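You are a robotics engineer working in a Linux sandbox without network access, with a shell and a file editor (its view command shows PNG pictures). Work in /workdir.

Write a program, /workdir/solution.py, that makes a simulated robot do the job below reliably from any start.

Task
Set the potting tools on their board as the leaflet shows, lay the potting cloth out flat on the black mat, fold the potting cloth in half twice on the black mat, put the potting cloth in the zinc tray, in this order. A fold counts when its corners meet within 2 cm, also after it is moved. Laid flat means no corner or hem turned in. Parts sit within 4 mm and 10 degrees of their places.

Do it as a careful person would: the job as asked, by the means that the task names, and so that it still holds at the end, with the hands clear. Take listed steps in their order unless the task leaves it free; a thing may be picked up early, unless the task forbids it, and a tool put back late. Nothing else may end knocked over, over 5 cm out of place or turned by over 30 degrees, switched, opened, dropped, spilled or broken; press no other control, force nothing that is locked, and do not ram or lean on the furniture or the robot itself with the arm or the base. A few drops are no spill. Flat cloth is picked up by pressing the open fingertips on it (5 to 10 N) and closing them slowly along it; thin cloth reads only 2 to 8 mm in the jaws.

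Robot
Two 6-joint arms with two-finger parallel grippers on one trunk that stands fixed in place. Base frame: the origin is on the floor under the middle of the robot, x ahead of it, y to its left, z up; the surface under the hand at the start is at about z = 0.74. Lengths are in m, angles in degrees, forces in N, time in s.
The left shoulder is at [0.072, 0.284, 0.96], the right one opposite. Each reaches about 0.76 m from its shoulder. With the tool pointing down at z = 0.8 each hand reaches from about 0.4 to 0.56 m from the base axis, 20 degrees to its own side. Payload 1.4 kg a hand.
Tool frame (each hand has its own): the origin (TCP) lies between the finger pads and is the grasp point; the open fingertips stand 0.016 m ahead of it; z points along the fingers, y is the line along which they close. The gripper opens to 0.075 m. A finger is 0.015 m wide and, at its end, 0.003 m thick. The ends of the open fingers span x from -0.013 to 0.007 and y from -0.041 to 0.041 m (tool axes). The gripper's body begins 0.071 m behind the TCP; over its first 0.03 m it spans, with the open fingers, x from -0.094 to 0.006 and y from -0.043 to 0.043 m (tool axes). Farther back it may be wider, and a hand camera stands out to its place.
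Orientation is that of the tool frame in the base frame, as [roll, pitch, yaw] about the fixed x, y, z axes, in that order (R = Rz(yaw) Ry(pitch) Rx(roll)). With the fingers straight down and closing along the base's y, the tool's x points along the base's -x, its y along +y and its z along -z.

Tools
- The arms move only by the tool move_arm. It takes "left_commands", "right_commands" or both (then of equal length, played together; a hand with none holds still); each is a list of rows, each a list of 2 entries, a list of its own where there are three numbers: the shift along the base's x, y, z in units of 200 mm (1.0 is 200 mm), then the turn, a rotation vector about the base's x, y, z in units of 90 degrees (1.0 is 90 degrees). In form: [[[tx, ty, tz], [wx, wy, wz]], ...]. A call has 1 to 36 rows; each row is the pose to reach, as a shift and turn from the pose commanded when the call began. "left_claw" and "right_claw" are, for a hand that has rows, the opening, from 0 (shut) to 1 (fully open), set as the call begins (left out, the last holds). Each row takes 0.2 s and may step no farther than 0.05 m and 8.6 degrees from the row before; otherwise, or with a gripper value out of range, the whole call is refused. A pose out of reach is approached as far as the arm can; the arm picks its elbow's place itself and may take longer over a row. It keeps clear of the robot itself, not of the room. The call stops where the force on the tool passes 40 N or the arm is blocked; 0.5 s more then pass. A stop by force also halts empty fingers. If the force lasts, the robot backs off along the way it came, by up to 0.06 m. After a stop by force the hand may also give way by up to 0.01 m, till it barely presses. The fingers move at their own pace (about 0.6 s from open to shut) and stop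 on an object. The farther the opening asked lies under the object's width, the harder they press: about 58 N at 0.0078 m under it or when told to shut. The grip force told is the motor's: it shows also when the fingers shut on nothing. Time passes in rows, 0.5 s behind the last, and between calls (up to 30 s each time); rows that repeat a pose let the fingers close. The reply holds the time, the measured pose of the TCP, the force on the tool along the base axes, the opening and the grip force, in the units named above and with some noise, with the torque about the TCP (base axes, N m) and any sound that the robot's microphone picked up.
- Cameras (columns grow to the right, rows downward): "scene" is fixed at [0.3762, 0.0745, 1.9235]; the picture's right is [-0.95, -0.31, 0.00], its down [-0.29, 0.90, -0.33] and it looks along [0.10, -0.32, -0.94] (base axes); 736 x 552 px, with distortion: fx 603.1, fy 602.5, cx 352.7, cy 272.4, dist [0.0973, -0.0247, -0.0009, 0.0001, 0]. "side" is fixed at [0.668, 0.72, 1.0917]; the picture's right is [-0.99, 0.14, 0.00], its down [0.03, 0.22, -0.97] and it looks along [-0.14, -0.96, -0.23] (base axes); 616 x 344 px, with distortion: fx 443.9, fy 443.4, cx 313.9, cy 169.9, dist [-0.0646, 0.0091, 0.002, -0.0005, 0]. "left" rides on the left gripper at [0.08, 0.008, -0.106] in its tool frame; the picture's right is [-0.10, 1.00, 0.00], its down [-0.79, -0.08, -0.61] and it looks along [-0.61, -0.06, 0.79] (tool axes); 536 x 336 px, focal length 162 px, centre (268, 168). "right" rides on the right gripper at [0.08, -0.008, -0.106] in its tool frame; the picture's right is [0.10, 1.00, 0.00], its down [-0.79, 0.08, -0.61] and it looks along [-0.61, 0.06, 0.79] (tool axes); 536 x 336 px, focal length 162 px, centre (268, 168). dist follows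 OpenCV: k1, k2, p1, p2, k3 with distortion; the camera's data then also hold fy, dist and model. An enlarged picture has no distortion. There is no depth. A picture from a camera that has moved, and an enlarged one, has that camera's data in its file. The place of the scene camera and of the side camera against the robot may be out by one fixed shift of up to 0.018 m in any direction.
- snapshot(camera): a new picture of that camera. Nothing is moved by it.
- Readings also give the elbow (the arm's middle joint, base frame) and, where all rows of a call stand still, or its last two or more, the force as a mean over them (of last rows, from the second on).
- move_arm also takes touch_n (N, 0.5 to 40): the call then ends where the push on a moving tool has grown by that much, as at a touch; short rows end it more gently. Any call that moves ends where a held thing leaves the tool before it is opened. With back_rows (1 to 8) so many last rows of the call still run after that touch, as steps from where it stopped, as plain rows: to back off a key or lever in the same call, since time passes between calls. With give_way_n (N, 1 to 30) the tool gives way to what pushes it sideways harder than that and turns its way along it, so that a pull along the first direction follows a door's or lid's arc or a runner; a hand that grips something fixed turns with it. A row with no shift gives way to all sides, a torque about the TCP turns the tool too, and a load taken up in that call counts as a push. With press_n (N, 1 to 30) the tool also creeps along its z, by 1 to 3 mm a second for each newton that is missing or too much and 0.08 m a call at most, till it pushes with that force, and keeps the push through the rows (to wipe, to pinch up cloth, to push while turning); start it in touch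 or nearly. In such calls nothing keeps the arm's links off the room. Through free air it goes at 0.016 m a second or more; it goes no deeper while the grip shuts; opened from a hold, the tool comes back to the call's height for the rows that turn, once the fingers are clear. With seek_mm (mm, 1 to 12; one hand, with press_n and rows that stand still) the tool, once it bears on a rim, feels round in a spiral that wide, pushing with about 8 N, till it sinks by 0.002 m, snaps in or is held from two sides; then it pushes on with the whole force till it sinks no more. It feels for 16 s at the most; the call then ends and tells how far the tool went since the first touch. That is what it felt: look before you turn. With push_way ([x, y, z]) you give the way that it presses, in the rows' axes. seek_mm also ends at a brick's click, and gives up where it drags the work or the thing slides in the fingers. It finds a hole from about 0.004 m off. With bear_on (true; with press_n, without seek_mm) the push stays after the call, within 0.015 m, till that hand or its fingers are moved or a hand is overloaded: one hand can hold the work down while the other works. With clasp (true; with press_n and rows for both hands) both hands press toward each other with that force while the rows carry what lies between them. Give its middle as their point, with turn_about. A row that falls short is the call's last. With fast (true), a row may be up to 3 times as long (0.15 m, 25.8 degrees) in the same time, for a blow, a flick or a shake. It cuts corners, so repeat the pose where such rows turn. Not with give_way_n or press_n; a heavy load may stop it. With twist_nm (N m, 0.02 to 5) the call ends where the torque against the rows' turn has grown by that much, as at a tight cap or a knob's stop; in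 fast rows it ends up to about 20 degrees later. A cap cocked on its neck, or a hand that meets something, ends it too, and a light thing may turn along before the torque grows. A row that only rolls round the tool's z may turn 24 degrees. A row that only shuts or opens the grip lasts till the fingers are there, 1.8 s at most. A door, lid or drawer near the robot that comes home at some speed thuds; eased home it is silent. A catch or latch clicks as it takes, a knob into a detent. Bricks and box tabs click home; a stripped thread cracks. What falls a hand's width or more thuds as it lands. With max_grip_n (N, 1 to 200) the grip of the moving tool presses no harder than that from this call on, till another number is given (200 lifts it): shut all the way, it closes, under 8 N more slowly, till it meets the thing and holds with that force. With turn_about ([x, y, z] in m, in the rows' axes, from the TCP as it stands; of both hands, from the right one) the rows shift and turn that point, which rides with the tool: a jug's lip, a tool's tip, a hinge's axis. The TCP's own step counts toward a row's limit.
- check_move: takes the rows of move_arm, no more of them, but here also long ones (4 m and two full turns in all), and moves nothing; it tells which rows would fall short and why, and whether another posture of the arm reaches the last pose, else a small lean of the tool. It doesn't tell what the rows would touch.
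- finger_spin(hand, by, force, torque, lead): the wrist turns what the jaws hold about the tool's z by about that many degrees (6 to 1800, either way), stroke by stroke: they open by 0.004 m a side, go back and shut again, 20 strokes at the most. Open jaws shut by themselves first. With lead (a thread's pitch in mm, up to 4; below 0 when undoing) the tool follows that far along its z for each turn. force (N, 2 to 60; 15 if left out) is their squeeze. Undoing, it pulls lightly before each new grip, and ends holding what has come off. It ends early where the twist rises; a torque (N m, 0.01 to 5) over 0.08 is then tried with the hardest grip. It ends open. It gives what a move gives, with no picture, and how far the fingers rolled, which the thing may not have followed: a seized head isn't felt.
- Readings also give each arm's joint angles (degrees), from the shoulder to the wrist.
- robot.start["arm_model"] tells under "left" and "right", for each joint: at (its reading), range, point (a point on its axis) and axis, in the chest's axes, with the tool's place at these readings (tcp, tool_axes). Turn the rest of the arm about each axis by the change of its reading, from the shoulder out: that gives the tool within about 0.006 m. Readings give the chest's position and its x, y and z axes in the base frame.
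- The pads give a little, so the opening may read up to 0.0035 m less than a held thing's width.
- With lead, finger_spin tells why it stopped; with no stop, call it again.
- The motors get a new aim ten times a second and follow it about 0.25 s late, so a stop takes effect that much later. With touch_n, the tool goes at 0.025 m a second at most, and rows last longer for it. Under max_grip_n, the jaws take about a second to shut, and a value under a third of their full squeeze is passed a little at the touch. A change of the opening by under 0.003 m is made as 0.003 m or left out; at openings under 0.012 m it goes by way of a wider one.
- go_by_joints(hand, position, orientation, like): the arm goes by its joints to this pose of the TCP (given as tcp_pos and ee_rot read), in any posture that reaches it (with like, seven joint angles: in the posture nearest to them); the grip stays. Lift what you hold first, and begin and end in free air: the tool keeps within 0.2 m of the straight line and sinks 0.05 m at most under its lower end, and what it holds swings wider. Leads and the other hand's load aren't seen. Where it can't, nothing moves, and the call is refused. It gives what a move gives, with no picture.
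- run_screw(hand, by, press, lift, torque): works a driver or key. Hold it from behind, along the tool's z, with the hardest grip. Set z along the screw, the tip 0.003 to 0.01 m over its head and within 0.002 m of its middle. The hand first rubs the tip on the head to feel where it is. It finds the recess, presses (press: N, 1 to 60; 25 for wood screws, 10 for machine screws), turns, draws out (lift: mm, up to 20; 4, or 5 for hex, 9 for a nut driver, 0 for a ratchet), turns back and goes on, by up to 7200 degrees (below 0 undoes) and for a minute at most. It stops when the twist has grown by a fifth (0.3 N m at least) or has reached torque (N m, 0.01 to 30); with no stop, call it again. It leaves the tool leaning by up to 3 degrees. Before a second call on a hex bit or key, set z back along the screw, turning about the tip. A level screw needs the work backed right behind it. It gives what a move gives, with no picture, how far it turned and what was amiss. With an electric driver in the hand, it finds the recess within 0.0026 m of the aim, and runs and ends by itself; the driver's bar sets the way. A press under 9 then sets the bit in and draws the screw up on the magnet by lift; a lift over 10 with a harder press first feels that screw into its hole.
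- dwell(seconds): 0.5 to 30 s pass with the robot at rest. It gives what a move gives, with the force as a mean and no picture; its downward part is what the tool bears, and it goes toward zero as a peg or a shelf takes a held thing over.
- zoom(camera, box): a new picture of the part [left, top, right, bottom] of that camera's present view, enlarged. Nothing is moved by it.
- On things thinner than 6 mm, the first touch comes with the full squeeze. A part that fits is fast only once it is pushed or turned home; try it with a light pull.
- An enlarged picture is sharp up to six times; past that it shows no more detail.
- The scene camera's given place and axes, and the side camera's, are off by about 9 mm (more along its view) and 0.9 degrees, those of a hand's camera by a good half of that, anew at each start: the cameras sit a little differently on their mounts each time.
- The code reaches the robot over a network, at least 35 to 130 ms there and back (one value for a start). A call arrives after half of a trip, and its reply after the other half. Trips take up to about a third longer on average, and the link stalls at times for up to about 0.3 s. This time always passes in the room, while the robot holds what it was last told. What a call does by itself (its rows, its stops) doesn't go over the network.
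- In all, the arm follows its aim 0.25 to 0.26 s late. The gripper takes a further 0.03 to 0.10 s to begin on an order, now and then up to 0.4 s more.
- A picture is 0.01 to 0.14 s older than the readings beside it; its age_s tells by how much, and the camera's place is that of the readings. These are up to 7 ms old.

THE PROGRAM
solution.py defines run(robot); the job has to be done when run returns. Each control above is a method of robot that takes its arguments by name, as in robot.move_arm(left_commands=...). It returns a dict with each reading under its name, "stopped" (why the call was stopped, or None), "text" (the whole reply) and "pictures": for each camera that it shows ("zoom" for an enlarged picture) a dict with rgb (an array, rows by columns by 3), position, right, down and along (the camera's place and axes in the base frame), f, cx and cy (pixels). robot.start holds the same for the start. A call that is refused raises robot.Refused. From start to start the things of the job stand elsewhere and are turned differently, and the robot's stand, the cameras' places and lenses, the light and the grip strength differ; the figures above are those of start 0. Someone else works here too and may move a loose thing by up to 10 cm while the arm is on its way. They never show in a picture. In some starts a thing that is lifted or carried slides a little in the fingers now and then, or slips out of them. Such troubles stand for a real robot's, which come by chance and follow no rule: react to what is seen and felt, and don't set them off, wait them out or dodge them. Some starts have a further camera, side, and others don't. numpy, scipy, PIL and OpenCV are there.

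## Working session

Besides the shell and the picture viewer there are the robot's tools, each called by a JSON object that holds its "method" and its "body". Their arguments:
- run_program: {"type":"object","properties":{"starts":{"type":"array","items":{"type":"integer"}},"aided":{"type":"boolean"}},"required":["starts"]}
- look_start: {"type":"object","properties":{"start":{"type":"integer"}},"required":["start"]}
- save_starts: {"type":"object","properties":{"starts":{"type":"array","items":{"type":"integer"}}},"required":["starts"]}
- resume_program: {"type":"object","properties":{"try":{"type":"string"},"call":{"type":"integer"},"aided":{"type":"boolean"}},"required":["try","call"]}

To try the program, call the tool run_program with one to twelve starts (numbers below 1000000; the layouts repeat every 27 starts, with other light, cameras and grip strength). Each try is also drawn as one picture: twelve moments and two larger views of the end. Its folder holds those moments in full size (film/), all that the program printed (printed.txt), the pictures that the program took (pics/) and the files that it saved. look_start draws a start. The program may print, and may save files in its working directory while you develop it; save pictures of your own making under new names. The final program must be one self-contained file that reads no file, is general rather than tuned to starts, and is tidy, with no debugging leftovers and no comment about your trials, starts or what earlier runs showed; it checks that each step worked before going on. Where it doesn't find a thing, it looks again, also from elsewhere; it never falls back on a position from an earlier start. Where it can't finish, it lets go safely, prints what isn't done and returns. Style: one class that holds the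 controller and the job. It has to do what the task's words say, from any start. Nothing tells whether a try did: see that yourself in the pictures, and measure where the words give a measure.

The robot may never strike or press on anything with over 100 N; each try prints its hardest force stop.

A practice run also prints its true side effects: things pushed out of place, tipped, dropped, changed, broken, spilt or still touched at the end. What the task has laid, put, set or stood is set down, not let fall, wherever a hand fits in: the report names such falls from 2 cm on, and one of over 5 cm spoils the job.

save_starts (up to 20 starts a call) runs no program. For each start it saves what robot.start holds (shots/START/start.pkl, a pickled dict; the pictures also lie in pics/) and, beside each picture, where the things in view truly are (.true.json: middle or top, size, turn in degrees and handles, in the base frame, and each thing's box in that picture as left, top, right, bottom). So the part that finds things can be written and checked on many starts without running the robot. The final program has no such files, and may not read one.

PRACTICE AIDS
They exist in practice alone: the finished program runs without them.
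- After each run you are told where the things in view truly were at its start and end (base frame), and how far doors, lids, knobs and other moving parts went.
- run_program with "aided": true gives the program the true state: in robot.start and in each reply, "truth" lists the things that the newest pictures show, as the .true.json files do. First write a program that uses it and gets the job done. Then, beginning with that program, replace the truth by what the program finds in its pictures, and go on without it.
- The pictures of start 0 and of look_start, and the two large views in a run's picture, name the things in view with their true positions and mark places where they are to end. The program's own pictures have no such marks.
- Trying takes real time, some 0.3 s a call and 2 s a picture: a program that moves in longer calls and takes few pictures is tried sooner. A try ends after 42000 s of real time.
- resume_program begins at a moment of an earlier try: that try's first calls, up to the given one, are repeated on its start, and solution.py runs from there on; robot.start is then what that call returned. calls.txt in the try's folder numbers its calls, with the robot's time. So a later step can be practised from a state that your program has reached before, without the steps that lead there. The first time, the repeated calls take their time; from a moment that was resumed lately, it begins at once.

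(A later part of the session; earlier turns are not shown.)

View /workdir/tmp/m.png

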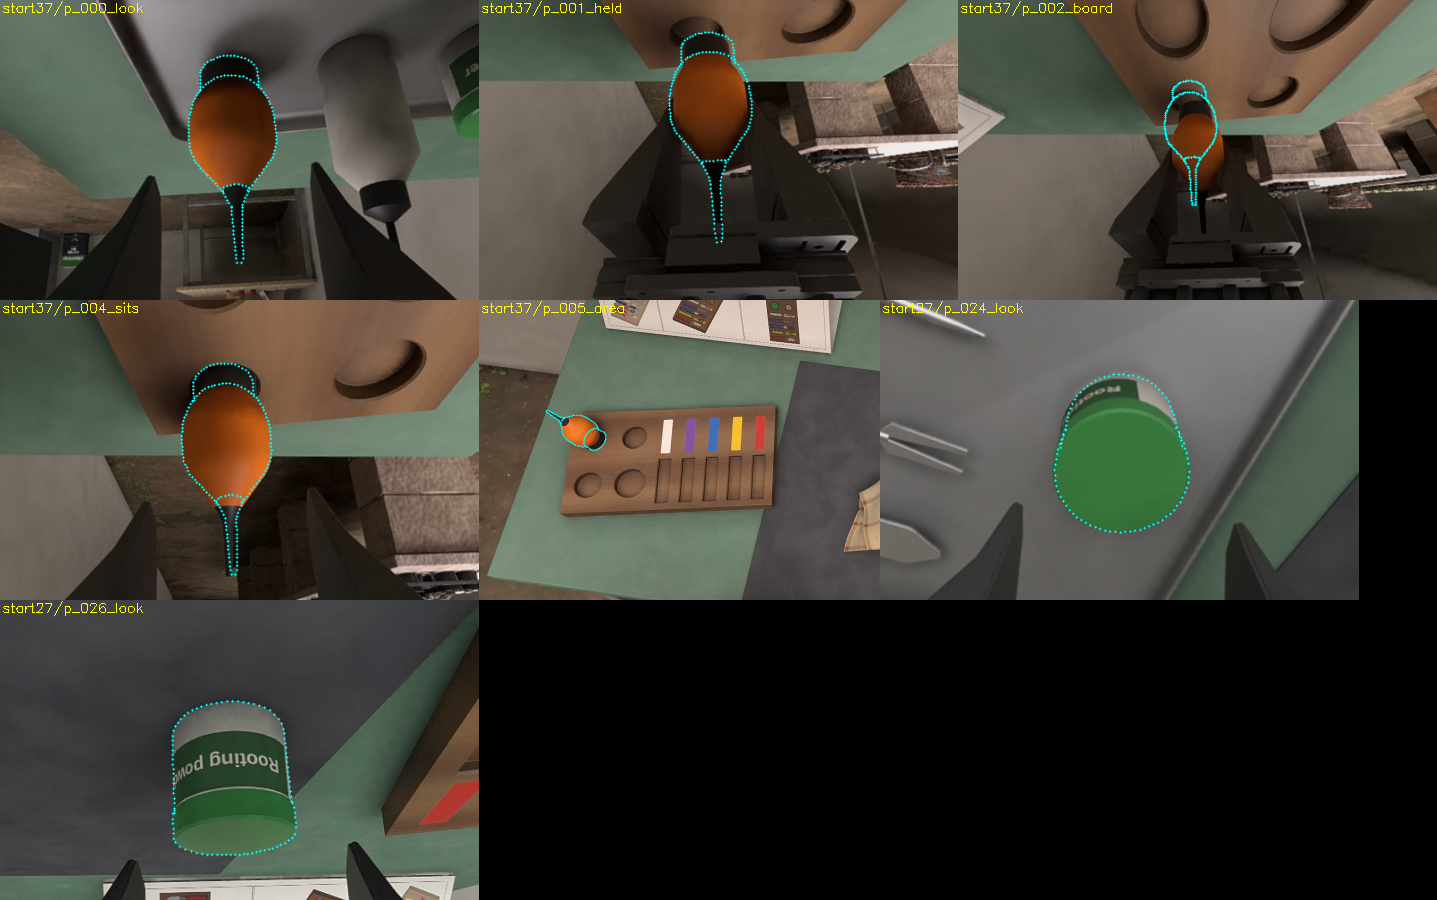

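```bash
cd /workdir && cat > t63.py <<'E'
import glob,re,sys,numpy as np
for f in sorted(sum((glob.glob('runs/%s*/dev.txt'%a) for a in sys.argv[1:]),[])):
    L=open(f).read().split('\n');cur=None
    for l in L:
        if l.startswith('MOVE'): cur=l if 'seat' in l and any(k in l for k in('blower','bottle','spool','tub')) else None;o=[]
        if not cur: continue
        if l.startswith('   down'): v=eval(l[8:l.index(']]')+2]);o.append('d(%.0f %.1f r%.1f)'%(np.hypot(*v[0][:2]),v[0][2],np.hypot(*v[1][:2])))
        if l.startswith('====='):
            m=re.search(r'(True|False) TRUE (\[.*\]).* tilt (\d+)',l)
            if m: print(f[5:8]+'_'+f[14:-8],cur.split()[2][:3],cur.split('lean')[1].split()[0],*o,m[1][0],m[3],end=' | ')
            cur=None
    print()
E
python t63.py 033 035 044 | sed 's/| 0[0-9_]* /| /g'
```

```text
033_1 blo -0 d(1 1.7 r0.3) T 0 | bot 24 d(2 0.7 r0.6) T 0 | spo -0 d(1 -0.0 r0.2) T 0 | tub -0 d(1 -0.2 r0.1) T 0 | 
033_12 blo -0 d(1 -1.7 r1.3) T 0 | bot -0 d(2 0.4 r0.2) T 0 | spo -0 d(2 -1.5 r0.3) T 0 | tub -14 d(1 -0.7 r0.3) T 0 | 
033_14 blo -0 d(2 1.8 r0.3) T 0 | bot -0 d(1 0.7 r0.1) T 0 | spo -0 d(1 -0.8 r0.4) T 0 | tub -14 d(1 -0.2 r0.4) T 0 | 
033_15 blo 24 d(5 5.6 r1.5) d(6 -1.0 r1.4) T 0 | bot 24 d(1 -0.1 r0.3) T 0 | spo -14 d(1 -0.6 r0.7) T 0 | tub 33 d(1 0.1 r0.1) T 0 | 
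033_3 blo -14 d(2 0.8 r0.6) T 0 | bot 42 d(1 0.1 r0.2) T 0 | spo -0 d(1 -0.5 r0.1) T 0 | tub -14 d(1 -0.7 r0.1) T 0 | 
033_4 blo 12 d(1 3.9 r0.0) T 0 | bot -0 d(2 10.5 r0.7) d(2 -2.0 r0.3) T 0 | spo -14 d(2 -0.6 r0.3) T 0 | tub -0 d(2 -0.1 r0.3) T 0 | 
033_7 blo -0 d(2 1.1 r0.5) T 1 | bot -0 d(3 1.0 r0.5) T 1 | spo -0 d(2 -0.5 r0.1) T 1 | tub -0 d(0 0.3 r0.1) T 1 | 
033_9 blo -0 d(2 1.8 r0.3) T 0 | bot 24 d(7 9.5 r1.7) d(2 -0.7 r0.1) T 0 | spo -0 d(2 10.3 r0.1) d(2 -1.3 r0.4) T 0 | tub 12 d(2 -0.7 r0.4) T 0 | 
035_1 blo -0 d(1 1.6 r0.1) T 0 | bot -0 d(3 10.7 r0.5) d(2 0.6 r0.5) T 0 | spo -0 d(1 10.0 r1.0) d(1 -1.6 r0.4) T 0 | tub -0 d(1 -0.2 r0.2) T 0 | 
035_22 bot 24 d(1 0.4 r0.2) T 0 | spo 42 F 0 | spo 24 d(1 -0.3 r0.2) T 0 | tub 33 d(0 1.1 r0.2) T 0 | 
035_7 blo -0 d(3 0.9 r0.3) T 0 | bot -0 d(2 -3.5 r0.2) F 90 | spo -0 d(1 -1.0 r0.1) T 0 | tub 42 d(3 -1.8 r0.7) F 0 | spo 12 d(0 8.6 r0.4) d(1 8.5 r0.3) d(2 8.5 r0.3) d(1 -2.1 r0.2) T 0 | spo 12 d(0 8.8 r0.1) d(2 -2.2 r0.1) T 0 | spo 12 d(2 8.8 r0.2) d(1 -2.2 r0.1) T 0 | spo 12 d(1 8.7 r0.2) d(1 8.5 r0.4) d(1 -2.2 r0.3) T 0 | spo 12 d(1 8.5 r0.1) d(1 -2.6 r0.2) T 0 | spo 12 d(1 -1.6 r0.2) T 0 | spo 12 d(1 -2.4 r0.3) T 0 | 
035_9 blo -0 d(4 0.1 r0.5) T 0 | bot 12 d(3 1.2 r0.5) T 0 | spo -0 d(2 -0.8 r0.1) T 0 | tub 12 d(3 -0.7 r0.9) T 0 | 
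044_27 blo 42 d(1 -0.4 r0.2) T 0 | bot 24 d(0 -0.5 r0.1) T 0 | spo 42 d(0 -1.5 r0.4) T 0 | tub 42 d(1 -0.4 r0.2) T 0 | 
044_30 blo -26 d(10 13.3 r5.5) d(5 2.1 r1.6) T 0 | bot -0 d(2 1.8 r0.4) T 0 | spo -0 d(3 6.6 r0.8) d(1 -0.5 r0.4) T 0 | tub -0 d(3 0.5 r0.7) T 0 | 
044_32 bot 12 d(1 -0.5 r0.1) T 0 | spo 24 d(1 -1.9 r0.2) T 0 | tub 33 d(1 0.4 r0.3) T 0 | 
044_37 blo 33 d(7 4.0 r2.3) F 17 | tub 12 d(1 -0.8 r0.4) T 0 | blo 24 d(7 1.8 r1.5) T 0 | bot 24 d(1 0.1 r0.4) T 0 | 
```

```bash
cd /workdir && cat vl.py; cat > t64.py <<'E'
exec(open('t29.py').read().split("if __name__")[0]);VERB=False
j,t=setup(5)
for it in KIT[:4]:
  for xy in ((.589,.16),(.3,-.15),(.5,0)):
    o=[]
    for yaw in range(0,360,45):
        P=pose(turn(np.radians(yaw)*UP)@TOPPLED,[*xy,MAT_Z+it.width/2]);keep=j.poses[it.name];j.poses[it.name]=P
        tk=min(j.best_tilts(h,it,P,it.raising)[0].min() for h in HANDS);m=j.plan_move(it);j.poses[it.name]=keep
        o.append('%.0f:%s'%(tk,'-' if m is None else '%.0f'%m.cost))
    print(it.name,xy,*o)
E
python t64.py
```

```text
# montage of new-format v_ files: vv.py cols size files...
exec(open('dev.py').read())
import sys,pickle
from PIL import Image
def vload(f):
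    d=pickle.load(open(f,'rb'));rgb=cv2.imdecode(d['rgb'],1);n=rgb.shape[0]
    unk=np.unpackbits(d['unk'])[:n*n].reshape(n,n)>0
    V=cloth_view(d['origin'],d['tones'].astype(np.float32),unk,d['origin']+n*PLAN_STEP/2)
    if V is None: V=NS(origin=d['origin'],share=0)
    V.rgb=rgb;V.d=d;V.tones=d['tones'].astype(np.float32);V.off=d['mat'][:2,3]-np.array(d['tmat']['top'][:2]) if d['tmat'] else np.zeros(2)
    V.C=np.array(d['truth']['own_corners']) if d['truth'] else None
    return V
def job(ck):
    d=pickle.load(open(ck,'rb'));j=PottingJob.__new__(PottingJob);vars(j).update(d);j.reading={}
    for h in HANDS:
        T=tool_pose(h,PARKED);j.reading.update({h+'_tcp_pos':T[:3,3].tolist(),h+'_ee_rot':Rotation.from_matrix(T[:3,:3]).as_euler('xyz',degrees=True).tolist(),h+'_finger_gap':.06})
    return j
def log(*a): print(*a)
air blower (0.589, 0.16) 161:- 159:- 154:- 1:3 0:4 1:3 158:- 161:-
air blower (0.3, -0.15) 54:- 55:- 1:6 1:5 54:- 53:- 0:5 1:5
air blower (0.5, 0) 160:- 157:- 1:3 55:- 55:- 53:- 1:7 157:-
squeeze bottle (0.589, 0.16) 161:- 159:- 154:- 1:3 0:3 1:3 158:- 161:-
squeeze bottle (0.3, -0.15) 54:- 55:- 2:5 1:5 54:- 53:- 0:4 1:5
squeeze bottle (0.5, 0) 160:- 157:- 1:3 55:- 56:- 53:- 1:6 157:-
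twine spool (0.589, 0.16) 161:- 159:- 2:5 1:5 0:- 1:5 158:- 161:-
twine spool (0.3, -0.15) 54:- 55:- 2:- 1:9 54:- 53:- 0:- 1:7
twine spool (0.5, 0) 160:- 157:- 0:4 55:- 56:- 53:- 1:- 157:-
powder tub (0.589, 0.16) 161:- 159:- 154:- 1:4 0:- 1:4 158:- 161:-
powder tub (0.3, -0.15) 54:- 55:- 1:- 1:11 54:- 53:- 0:7 1:7
powder tub (0.5, 0) 160:- 157:- 1:5 55:- 55:- 53:- 1:10 157:-
```

```bash
cd /workdir && cat > t65.py <<'E'
import pickle,glob,sys
from types import SimpleNamespace
print(*[f for p in sys.argv[3:] for f in [g for g in sorted(glob.glob(p+'/p_*_%s.pkl'%sys.argv[2])) if sys.argv[1] in pickle.load(open(g,'rb'))['item']][:2]])
E
python pv.py 330 $(python t65.py fork look runs/044_start*); grep -A7 -m1 "MOVE white fork" runs/044_start37/dev.txt runs/044_start30/dev.txt -h | cut -c1-140; grep -h -A1 "MOVE white fork right" runs/03[35]*/dev.txt runs/044*/dev.txt | grep look
```

```text
MOVE white fork left seat cost 3.1 lean 8 h 0.829 to [0.38 0.61] t 320
   look left 0.67 0.71 [-2.1 -0.1  0.9] err [2 9 0] 1 tilt 0
   floor 4.6 of 12.0 [-1.3, 1.0, 1.9]
   grip left 0.0006 [[-1.6, 0.5, -3.4], [-0.5, -0.0, 0.1]]
===== white fork False TRUE [ -68.7 -717.4  -10.8] -96 tilt 0
   board share 0.97 [0. 0.]
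   tray moved [2.5 2.5]
   seek squeeze bottle 0.88 False err [2 2 3] -94 tilt 90
--
MOVE white fork right relay cost 6.3 lean 16 h 0.802 to [ 0.3  -0.18] t 425
   look right 0.78 0.71 [ 0.8 -0.6 -0.8] err [ 2 -5 -1] -1 tilt 0
   look right 0.58 0.57 [-0.2 -1.4  0.1] err [ 2 -6 -1] -1 tilt 0
   look right 0.55 0.58 [-4.2 -0.6 -1.2] err [-2 -5 -3] -1 tilt 0
   roll 2 [118. 100. 112. 131.] err [ 2 -5 -1] -1 tilt 0
   floor 7.2 of 12.0 [-5.2, -2.1, 1.9]
   grip right 0.0172 [[-1.0, 0.4, -1.5], [-0.2, 0.0, -0.1]]
   in hand 0.48 0.41 [[-2.0, 0.1, 0.3], [-0.0, -0.5, 0.1]] err [-4  1  5] -1 tilt 37
   look right 0.78 0.83 [-1.5 -2.4 -1.1] err [-9 -4 -1] 0 tilt 0
   look right 0.51 0.46 [-0.1 -1.5 -0.7] err [  25 -231   -1] 179 tilt 0
   look right 0.55 0.52 [-0.3 -1.5 -1.1] err [  24 -232   -2] 179 tilt 0
   look right 0.41 0.32 [ 0.4  0.  -0.5] err [  25 -229   -1] 180 tilt 0
   look right 0.53 0.49 [ 0.  -1.4 -1.3] err [  24 -231   -2] 179 tilt 0
   look right 0.54 0.50 [ 0.1 -1.5 -0.8] err [  24 -231   -1] 179 tilt 0
   look right 0.51 0.47 [-0.9 -2.6 -0.9] err [  24 -229   -1] 179 tilt 0
   look right 0.41 0.34 [ 0.6 -0.5  0.4] err [  21 -231    0] 179 tilt 0
   look right 0.39 0.33 [-1.2 -2.  -0.2] err [  16 -232   -1] 178 tilt 0
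   look right 0.50 0.52 [ 1.6 -0.3 -0.6] err [  17 -227   -1] 179 tilt 0
   look right 0.68 0.72 [-3.6 -2.5 -0.7] err [-4 -4 -1] 0 tilt 0
   look right 0.22 0.18 [-1.2 -5.1  0.1] err [-140 -199    0] 177 tilt 0
   look right 0.21 0.18 [-0.8 -5.1  0. ] err [-140 -199    0] 176 tilt 0
   look right 0.17 0.13 [-3.5 -1.1  0.1] err [-142 -195    0] 178 tilt 0
   look right 0.19 0.19 [-2.3 -6.8 -0.1] err [-133 -198   -1] 177 tilt 0
   look right 0.24 0.26 [-2.8 -3.2 -0.1] err [-142 -197   -1] 180 tilt 0
   look right 0.16 0.10 [-3.  -3.1 -0.1] err [-142 -197   -1] 177 tilt 0
   look right 0.18 0.15 [-1.5 -3.  -0.3] err [-140 -197   -1] 178 tilt 0
   look right 0.16 0.12 [-3.6 -1.  -0.1] err [-142 -194   -1] 178 tilt 0
   look right 0.22 0.23 [-2.5 -3.3 -0.1] err [-141 -197   -1] 179 tilt 0
   look right 0.76 0.81 [-5.5 -4.7 -0.1] err [-2 -1  0] 1 tilt 0
   look right 0.73 0.76 [0.4 7.3 0.5] err [-4 -4  1] -0 tilt 0
   look right 0.66 0.71 [-5.2 -4.1 -1. ] err [-5 -6  0] 0 tilt 0
   look right 0.66 0.76 [-6.7 -2.2  0. ] err [-2  0  1] -0 tilt 0
   look right 0.76 0.81 [-5.7 -4.4  0.3] err [-3 -1  1] 1 tilt 0
   look right 0.74 0.75 [-3.  -2.6  0.2] err [-6 -7  1] -0 tilt 0
   look right 0.69 0.64 [-7.  -8.   3.1] err [ -6 -11   4] -0 tilt 0
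   look right 0.78 0.71 [ 0.8 -0.6 -0.8] err [ 2 -5 -1] -1 tilt 0
```

View /workdir/tmp/m.png

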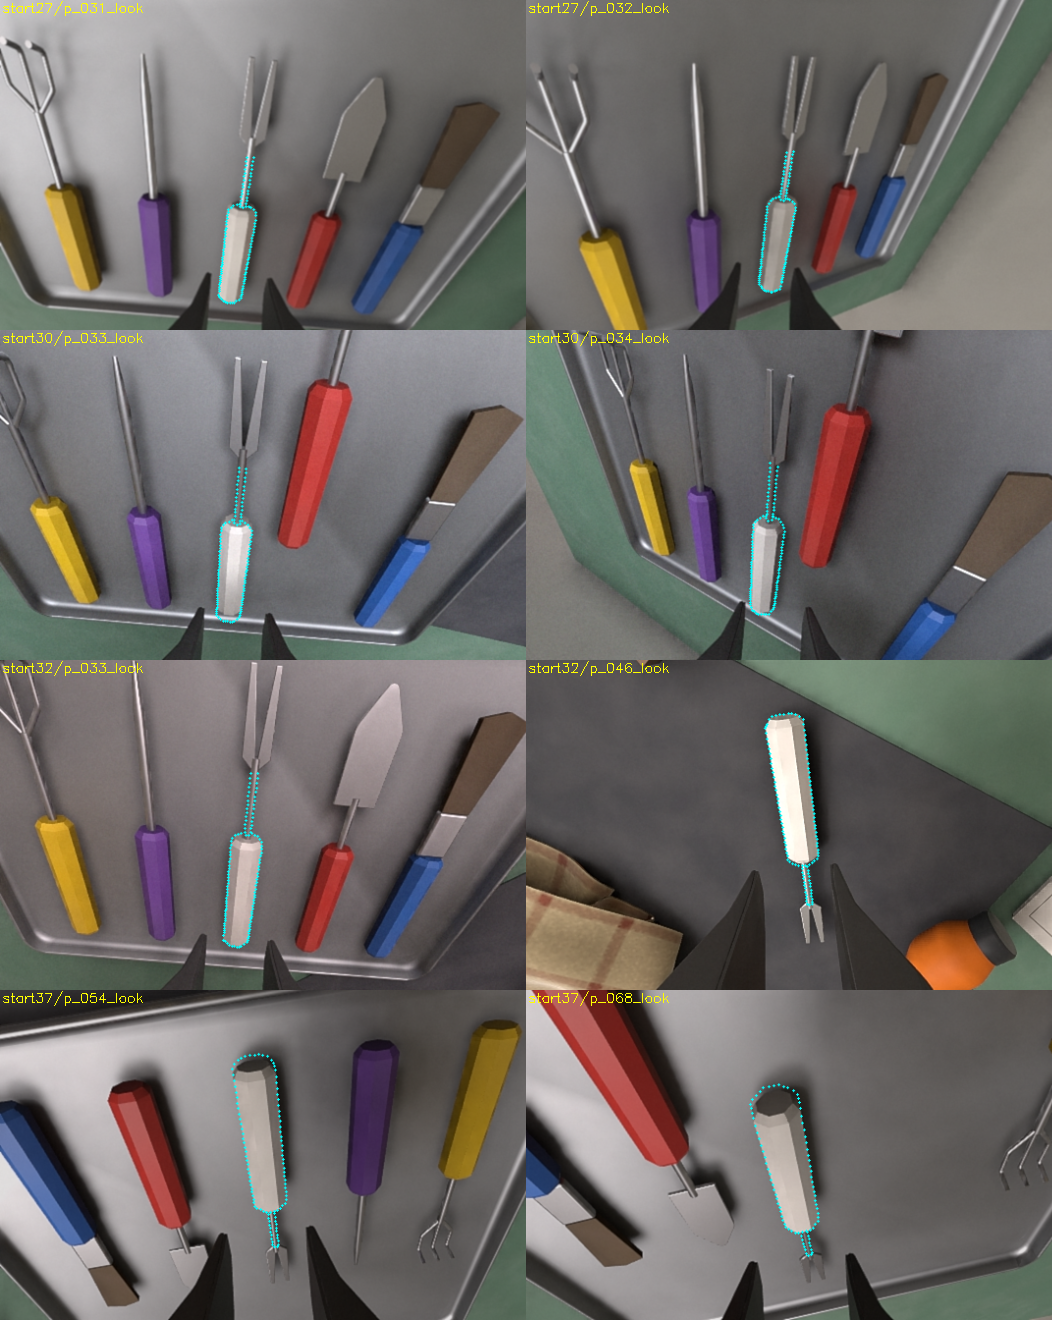

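```bash
cd /workdir && grep -A12 "MOVE white fork" runs/044_start37/dev.txt | sed -n '14,28p' | cut -c1-140; grep -h -A1 "^   floor" runs/044*/dev.txt runs/035*/dev.txt | grep -v "^--" | paste - - | python -c "
import sys,re,numpy as np
R=[]
for l in sys.stdin:
    m=re.match(r'\s*floor (\S+) of (\S+).*grip (\S+) (\S+) \[\[(\S+), (\S+), (\S+)\],',l)
    if m: R.append([float(m[i]) for i in(1,2,4,5,6,7)])
    else: print(l[:100])
R=np.array(R);print(len(R));print(np.percentile(R,[0,5,25,50,75,95,100],axis=0).round(4));print(R[(R[:,2]<.012)|(R[:,5]<-3)])"; sed -n '/SABOTAGE yellow/,$p' runs/044_start37/dev.txt | sed -n '18,40p' | cut -c1-130
```

```text
--
MOVE white fork left seat cost 4.6 lean 24 h 0.829 to [0.38 0.61] t 404
   look left 0.68 0.78 [-2.6  0.2  0.8] err [1 9 1] 0 tilt 0
   look left 0.51 0.48 [-0.7 -1.7  0.1] err [0 7 1] 0 tilt 0
   roll None [65. 43. 53. 50.] err [1 9 1] 0 tilt 0
   floor 4.7 of 12.0 [-3.3, 3.6, 1.4]
   grip left 0.0174 [[-0.1, -0.8, -0.6], [0.4, 0.2, -0.1]]
   in hand 0.57 0.49 [[3.8, 0.2, 1.2], [-0.0, 1.0, -0.0]] err [-14   6   3] 1 tilt 2
   seat 0.94 273 [-0.3  0.2 -0.1 -2.3  0.   0.8] sd [1.3 0.8 0.3]
   down [[0.9, 0.2, 2.1], [0.4, -0.4, 0.0]] [-1.8, -0.6, 4.8]
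   seat 0.95 277 [-0.1  0.2  0.  -1.7 -0.5  1.5] sd [1.4 0.8 0.3]
   sits 0.84 0.82 [[2.1, 1.5, 0.8], [0.1, 0.6, 0.1]] TRUE [ 2.2  0.9 -0.8] 0 tilt 8
===== white fork True TRUE [ 2.2  0.9 -0.8] 0 tilt 8
   board share 0.96 [ 0.5 -1. ]
124
[[-1.500e+00  7.500e+00  6.000e-04 -4.000e+00 -4.100e+00 -4.500e+00]
 [ 1.400e+00  1.050e+01  1.700e-02 -2.470e+00 -1.840e+00 -2.085e+00]
 [ 2.800e+00  1.050e+01  1.710e-02 -8.250e-01 -6.250e-01 -1.025e+00]
 [ 4.000e+00  1.200e+01  1.730e-02  0.000e+00 -1.000e-01 -1.500e-01]
 [ 5.650e+00  1.200e+01  1.740e-02  6.000e-01  3.000e-01  6.000e-01]
 [ 8.000e+00  1.200e+01  1.760e-02  1.285e+00  1.585e+00  1.685e+00]
 [ 8.800e+00  1.200e+01  1.840e-02  4.700e+00  4.000e+00  2.200e+00]]
[[-1.10e+00  1.20e+01  1.70e-02 -3.10e+00  4.00e+00 -4.00e+00]
 [ 4.60e+00  1.20e+01  6.00e-04 -1.60e+00  5.00e-01 -3.40e+00]
 [ 8.00e+00  1.20e+01  1.71e-02  2.00e-01 -3.30e+00 -4.50e+00]
 [ 2.80e+00  1.05e+01  1.72e-02 -1.00e-01 -2.30e+00 -3.20e+00]]
   in hand 0.89 0.74 [[-1.5, -0.2, -4.2], [-0.0, 2.0, -0.2]] err [-9  5  3] 0 tilt 8
   seat 0.98 129 [-0.   0.1 -0.1 -0.9 -1.3  1.1] sd [1.7 0.5 1.2]
   down [[-0.3, 1.4, 0.5], [0.2, -0.3, 0.1]] [0.3, 0.1, 3.3]
   seat 0.98 157 [-0.1  0.   0.1 -0.4  0.4  0.8] sd [1.4 0.4 1.3]
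   sits 0.95 0.85 [[1.6, -1.3, 0.4], [-0.1, 0.3, 0.3]] TRUE [ 1.6 -1.8  1.2] 0 tilt 0
===== red spade True TRUE [ 1.6 -1.8  1.2] 0 tilt 0
   board share 0.95 [ 0. -0.]
   tray moved [-2.5 -2.5]
   seek twine spool 0.76 False err [  0   3 -11] 89 tilt 90
   stay purple dibber 0.52 [ 0. -1. -0.] 0 err [-10   5   0] 1 tilt 0
   stay blue brush 0.56 [-1. -2. -0.] 0 err [-10   5   0] 1 tilt 0
   seek yellow rake 0.87 True err [-5  2  6] 1 tilt 45
   stay white fork 0.54 [ 1.  2. -0.] 0 err [-11   6   1] 1 tilt 8
MOVE yellow rake left seat cost 1.4 lean -0 h 0.828 to [0.41 0.49] t 716
   look left 0.91 0.79 [-1.9 -0.6  0.2] err [-7  2  6] 1 tilt 45
   look left 0.92 0.84 [-2.8  1.   0.8] err [-10   3   7] 1 tilt 45
   roll 1 [57. 83. 53. 64. 64. 62. 79. 61.] err [-7  2  6] 1 tilt 45
   floor 2.6 of 12.0 [-1.5, 0.9, 16.3]
   grip left 0.0171 [[-0.5, -0.5, 0.1], [-0.0, -0.3, -0.1]]
   in hand 0.81 0.68 [[0.7, -0.2, 0.4], [-0.0, -0.1, -0.1]] err [-8  3  3] 1 tilt 8
   down [[0.8, 0.8, 1.0], [-0.1, -0.3, -0.0]] [-1.9, 0.2, 4.1]
MOVE yellow rake left seat cost 1.5 lean -0 h 0.823 to [0.41 0.49] t 749
   look left 0.80 0.58 [ 4.9 -9.4 -1.7] err [-7  4  7] 1 tilt 45
```

```bash
cd /workdir && grep -h "^=====.*True TRUE" runs/03[35]*/dev.txt runs/044*/dev.txt | grep -v "tilt [01]$"; grep -h "^END" runs/044*/dev.txt | grep -o "tilt [0-9]*" | tr '\n' ' '; python - <<'E'
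import pickle,glob
from types import SimpleNamespace
N={'white fork':'white mini fork','purple dibber':'purple mini dibber','blue brush':'blue mini brush','yellow rake':'yellow mini rake','red spade':'red mini spade'};o=[]
for f in sorted(glob.glob('runs/044*/p_*_sits.pkl')):
    d=pickle.load(open(f,'rb'))
    if d['item'] in N and d['truth'][N[d['item']]]['tilt']>3: print('\n',f,{k:v for k,v in d['truth'][N[d['item']]].items() if k!='box'});o.append(f)
open('tmp/l.txt','w').write(' '.join(o))
E
python pv.py 420 $(cat tmp/l.txt); grep -B5 "=====.*\(rake\|fork\) True" runs/044_start27/dev.txt | cut -c1-130
```

```text
===== air blower True TRUE [-0.5 -0.2  1.2] -0 tilt 0 t 165
===== squeeze bottle True TRUE [ 1.4 -1.7  1.2] 3 tilt 0 t 249
===== twine spool True TRUE [0.3 1.3 1.2] 1 tilt 0 t 334
===== powder tub True TRUE [-0.8  0.6  0.7] 1 tilt 0 t 424
===== white fork True TRUE [ 0.3 -1.4  0.2] -0 tilt 0 t 499
===== purple dibber True TRUE [ 0.1 -2.2  0.2] 1 tilt 0 t 585
===== blue brush True TRUE [ 1.6 -0.4  0.2] -0 tilt 0 t 661
===== yellow rake True TRUE [ 0.2  0.5 -0.8] -0 tilt 0 t 815
===== red spade True TRUE [ 0.8 -1.1 -0.8] -0 tilt 0 t 892
===== air blower True TRUE [-0.5 -1.4  1.2] -2 tilt 0 t 164
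===== squeeze bottle True TRUE [0.5 1.3 1.2] 1 tilt 0 t 229
===== twine spool True TRUE [-0.9  1.6  0.2] 2 tilt 0 t 298
===== powder tub True TRUE [-0.1  0.7  0.7] 4 tilt 0 t 373
===== purple dibber True TRUE [ 2.3 -0.6  0.2] 2 tilt 0 t 667
===== blue brush True TRUE [-0.2  1.   0.2] 0 tilt 0 t 709
===== yellow rake True TRUE [ 0.2 -0.  -0.8] 1 tilt 0 t 795
===== red spade True TRUE [ 2.8  0.2 -0.8] -1 tilt 0 t 876
===== air blower True TRUE [-0.3 -0.  -0.8] 1 tilt 0 t 154
===== squeeze bottle True TRUE [ 1.1 -0.1 -0.8] 0 tilt 0 t 223
===== twine spool True TRUE [ 0.3 -0.5  0.2] 0 tilt 0 t 300
===== powder tub True TRUE [ 0.6  0.3 -0.3] 5 tilt 0 t 400
===== purple dibber True TRUE [ 0.6 -1.1  1.2] 0 tilt 0 t 505
===== blue brush True TRUE [-0.3  1.4  1.2] 0 tilt 0 t 567
===== yellow rake True TRUE [1.6 1.5 0.2] 0 tilt 6 t 609
===== red spade True TRUE [ 1.9 -0.5  2.2] -2 tilt 0 t 647
===== air blower True TRUE [-0.1  0.3  0.2] 1 tilt 0 t 167
===== squeeze bottle True TRUE [-0.2  0.3 -0.8] 4 tilt 0 t 245
===== twine spool True TRUE [-0.6  0.7  0.2] 1 tilt 0 t 322
===== powder tub True TRUE [ 0.2  1.1 -0.3] 5 tilt 0 t 397
===== white fork True TRUE [ 0.4 -0.2  0.2] -0 tilt 0 t 464
===== purple dibber True TRUE [1.2 1.  0.2] 1 tilt 0 t 528
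===== blue brush True TRUE [0.1 1.1 1.2] -0 tilt 0 t 595
===== yellow rake True TRUE [1.6 0.9 1.2] -0 tilt 0 t 659
===== red spade True TRUE [ 2.2 -0.8  1.2] 2 tilt 0 t 788
===== air blower True TRUE [1.4 1.9 1.2] -22 tilt 0 t 124
===== squeeze bottle True TRUE [-0.4  0.7  1.2] -22 tilt 0 t 164
===== twine spool True TRUE [0.2 0.3 0.2] -20 tilt 0 t 237
===== powder tub True TRUE [0.8 1.1 0.7] -20 tilt 0 t 308
===== purple dibber True TRUE [-0.1  0.9  0.2] -0 tilt 0 t 522
===== blue brush True TRUE [ 0.  -3.5 -0.8] -0 tilt 3 t 678
===== yellow rake True TRUE [ 2.7 -0.7 -5.8] -2 tilt 37 t 889
===== red spade True TRUE [ 2.2  0.1 -0.8] -1 tilt 0 t 970
===== air blower True TRUE [-0.4 -0.5 -0.8] 0 tilt 0 t 163
===== squeeze bottle True TRUE [-0.5  1.4 -0.8] -3 tilt 0 t 252
===== twine spool True TRUE [ 1.7 -0.8  0.2] -2 tilt 0 t 329
===== powder tub True TRUE [ 0.4 -0.9 -0.3] -1 tilt 0 t 414
===== purple dibber True TRUE [-0.1 -1.5  0.2] 0 tilt 0 t 501
===== blue brush True TRUE [-0.4 -1.5  1.2] 0 tilt 0 t 572
===== yellow rake True TRUE [-0.2 -0.7  1.2] 0 tilt 0 t 644
===== red spade True TRUE [0.1 0.1 1.2] 0 tilt 0 t 714
===== air blower True TRUE [-0.2  0.9  0.2] 2 tilt 1 t 149
===== squeeze bottle True TRUE [1.9 2.  0.2] 0 tilt 1 t 218
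===== twine spool True TRUE [-0.7  0.7  0.2] 3 tilt 1 t 296
===== powder tub True TRUE [-1.2 -0.   0.7] 0 tilt 1 t 384
===== white fork True TRUE [ 0.2 -2.3  0.2] 0 tilt 1 t 454
===== purple dibber True TRUE [1.9 1.  0.2] 0 tilt 1 t 517
===== blue brush True TRUE [ 1.7 -1.6  0.2] 1 tilt 1 t 582
===== yellow rake True TRUE [1.9 0.6 0.2] 0 tilt 1 t 661
===== red spade True TRUE [1.5 1.1 0.2] 0 tilt 1 t 728
===== air blower True TRUE [ 0.9 -0.5  2.2] 1 tilt 0 t 151
===== squeeze bottle True TRUE [ 0.4 -0.6  2.2] 2 tilt 0 t 240
===== twine spool True TRUE [1.1 0.3 1.2] 1 tilt 0 t 333
===== powder tub True TRUE [ 1.8 -0.7  1.7] -0 tilt 0 t 404
===== white fork True TRUE [0.8 0.2 0.2] -0 tilt 2 t 503
===== purple dibber True TRUE [ 1.4  0.2 -3.8] -0 tilt 45 t 659
===== blue brush True TRUE [ 0.7 -0.8  0.2] -0 tilt 0 t 736
===== yellow rake True TRUE [ 1.   0.8 -0.8] -0 tilt 1 t 812
===== red spade True TRUE [ 0.  -1.6 -0.8] 1 tilt 0 t 884
===== purple dibber True TRUE [-0.8 -3.2 -2.8] 2 tilt 32
===== red spade True TRUE [-1.2 -0.7 -1.8] 1 tilt 90
===== white fork True TRUE [ 2.1  1.4 -0.8] -0 tilt 5
===== yellow rake True TRUE [ 0.3  1.5 -1.8] -0 tilt 8
===== white fork True TRUE [ 2.2  0.9 -0.8] 0 tilt 8
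tilt 0 tilt 0 tilt 0 tilt 0 tilt 0 tilt 0 tilt 0 tilt 0 tilt 0 tilt 0 tilt 0 tilt 0 tilt 0 tilt 0 tilt 0 tilt 0 tilt 0 tilt 1 tilt 97 tilt 0 tilt 0 tilt 0 tilt 0 tilt 0 tilt 0 tilt 0 tilt 0 tilt 0 tilt 0 tilt 90 tilt 0 tilt 7 tilt 0 tilt 0 tilt 0 tilt 0 
 runs/044_start27/p_076_sits.pkl {'name': 'white mini fork', 'centre': [0.598, 0.084, 0.763], 'size': [0.146, 0.018, 0.018], 'yaw': -22.0, 'tilt': 5, 'foot_top_z': [0.754, 0.773]}

 runs/044_start27/p_090_sits.pkl {'name': 'yellow mini rake', 'centre': [0.55, -0.026, 0.765], 'size': [0.143, 0.027, 0.021], 'yaw': -22.0, 'tilt': 8, 'foot_top_z': [0.753, 0.777]}

 runs/044_start37/p_073_sits.pkl {'name': 'white mini fork', 'centre': [0.429, 0.607, 0.764], 'size': [0.146, 0.018, 0.018], 'yaw': 11.0, 'tilt': 8, 'foot_top_z': [0.754, 0.775]}
   in hand 0.84 0.77 [[2.9, -0.6, 0.2], [-0.0, -1.0, -0.4]] err [ 0 -2  0] 0 tilt 6
   seat 0.90 218 [ 0.5  0.2 -0.  -2.9  1.1 -4.1] sd [1.7 1.  0.4]
   down [[0.1, -1.4, 1.0], [-0.1, -0.3, -0.3]] [-3.6, 1.7, 2.8]
   seat 0.95 246 [ 0.5  0.1 -0.1 -2.4 -0.7 -2.9] sd [1.6 0.9 0.5]
   sits 0.89 0.81 [[2.0, 1.4, 0.3], [-0.4, 0.8, -0.0]] TRUE [ 2.1  1.4 -0.8] -0 tilt 5
===== white fork True TRUE [ 2.1  1.4 -0.8] -0 tilt 5
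--
   in hand 0.92 0.79 [[-0.9, 0.2, -1.7], [-0.0, 1.2, 0.2]] err [ 1 -1  3] 0 tilt 7
   seat 0.88 110 [ 0.   0.   0.1 -1.3  2.1  0.1] sd [1.3 0.7 1. ]
   down [[-1.4, -1.7, 1.7], [-0.1, 0.3, 0.2]] [-0.3, -1.3, 6.4]
   seat 0.83 108 [ 0.1 -0.1  0.2 -0.6  2.4  1.3] sd [1.6 1.  1.6]
   sits 1.01 0.92 [[0.2, 2.2, -0.5], [0.0, 0.4, -0.1]] TRUE [ 0.3  1.5 -1.8] -0 tilt 8
===== yellow rake True TRUE [ 0.3  1.5 -1.8] -0 tilt 8
```

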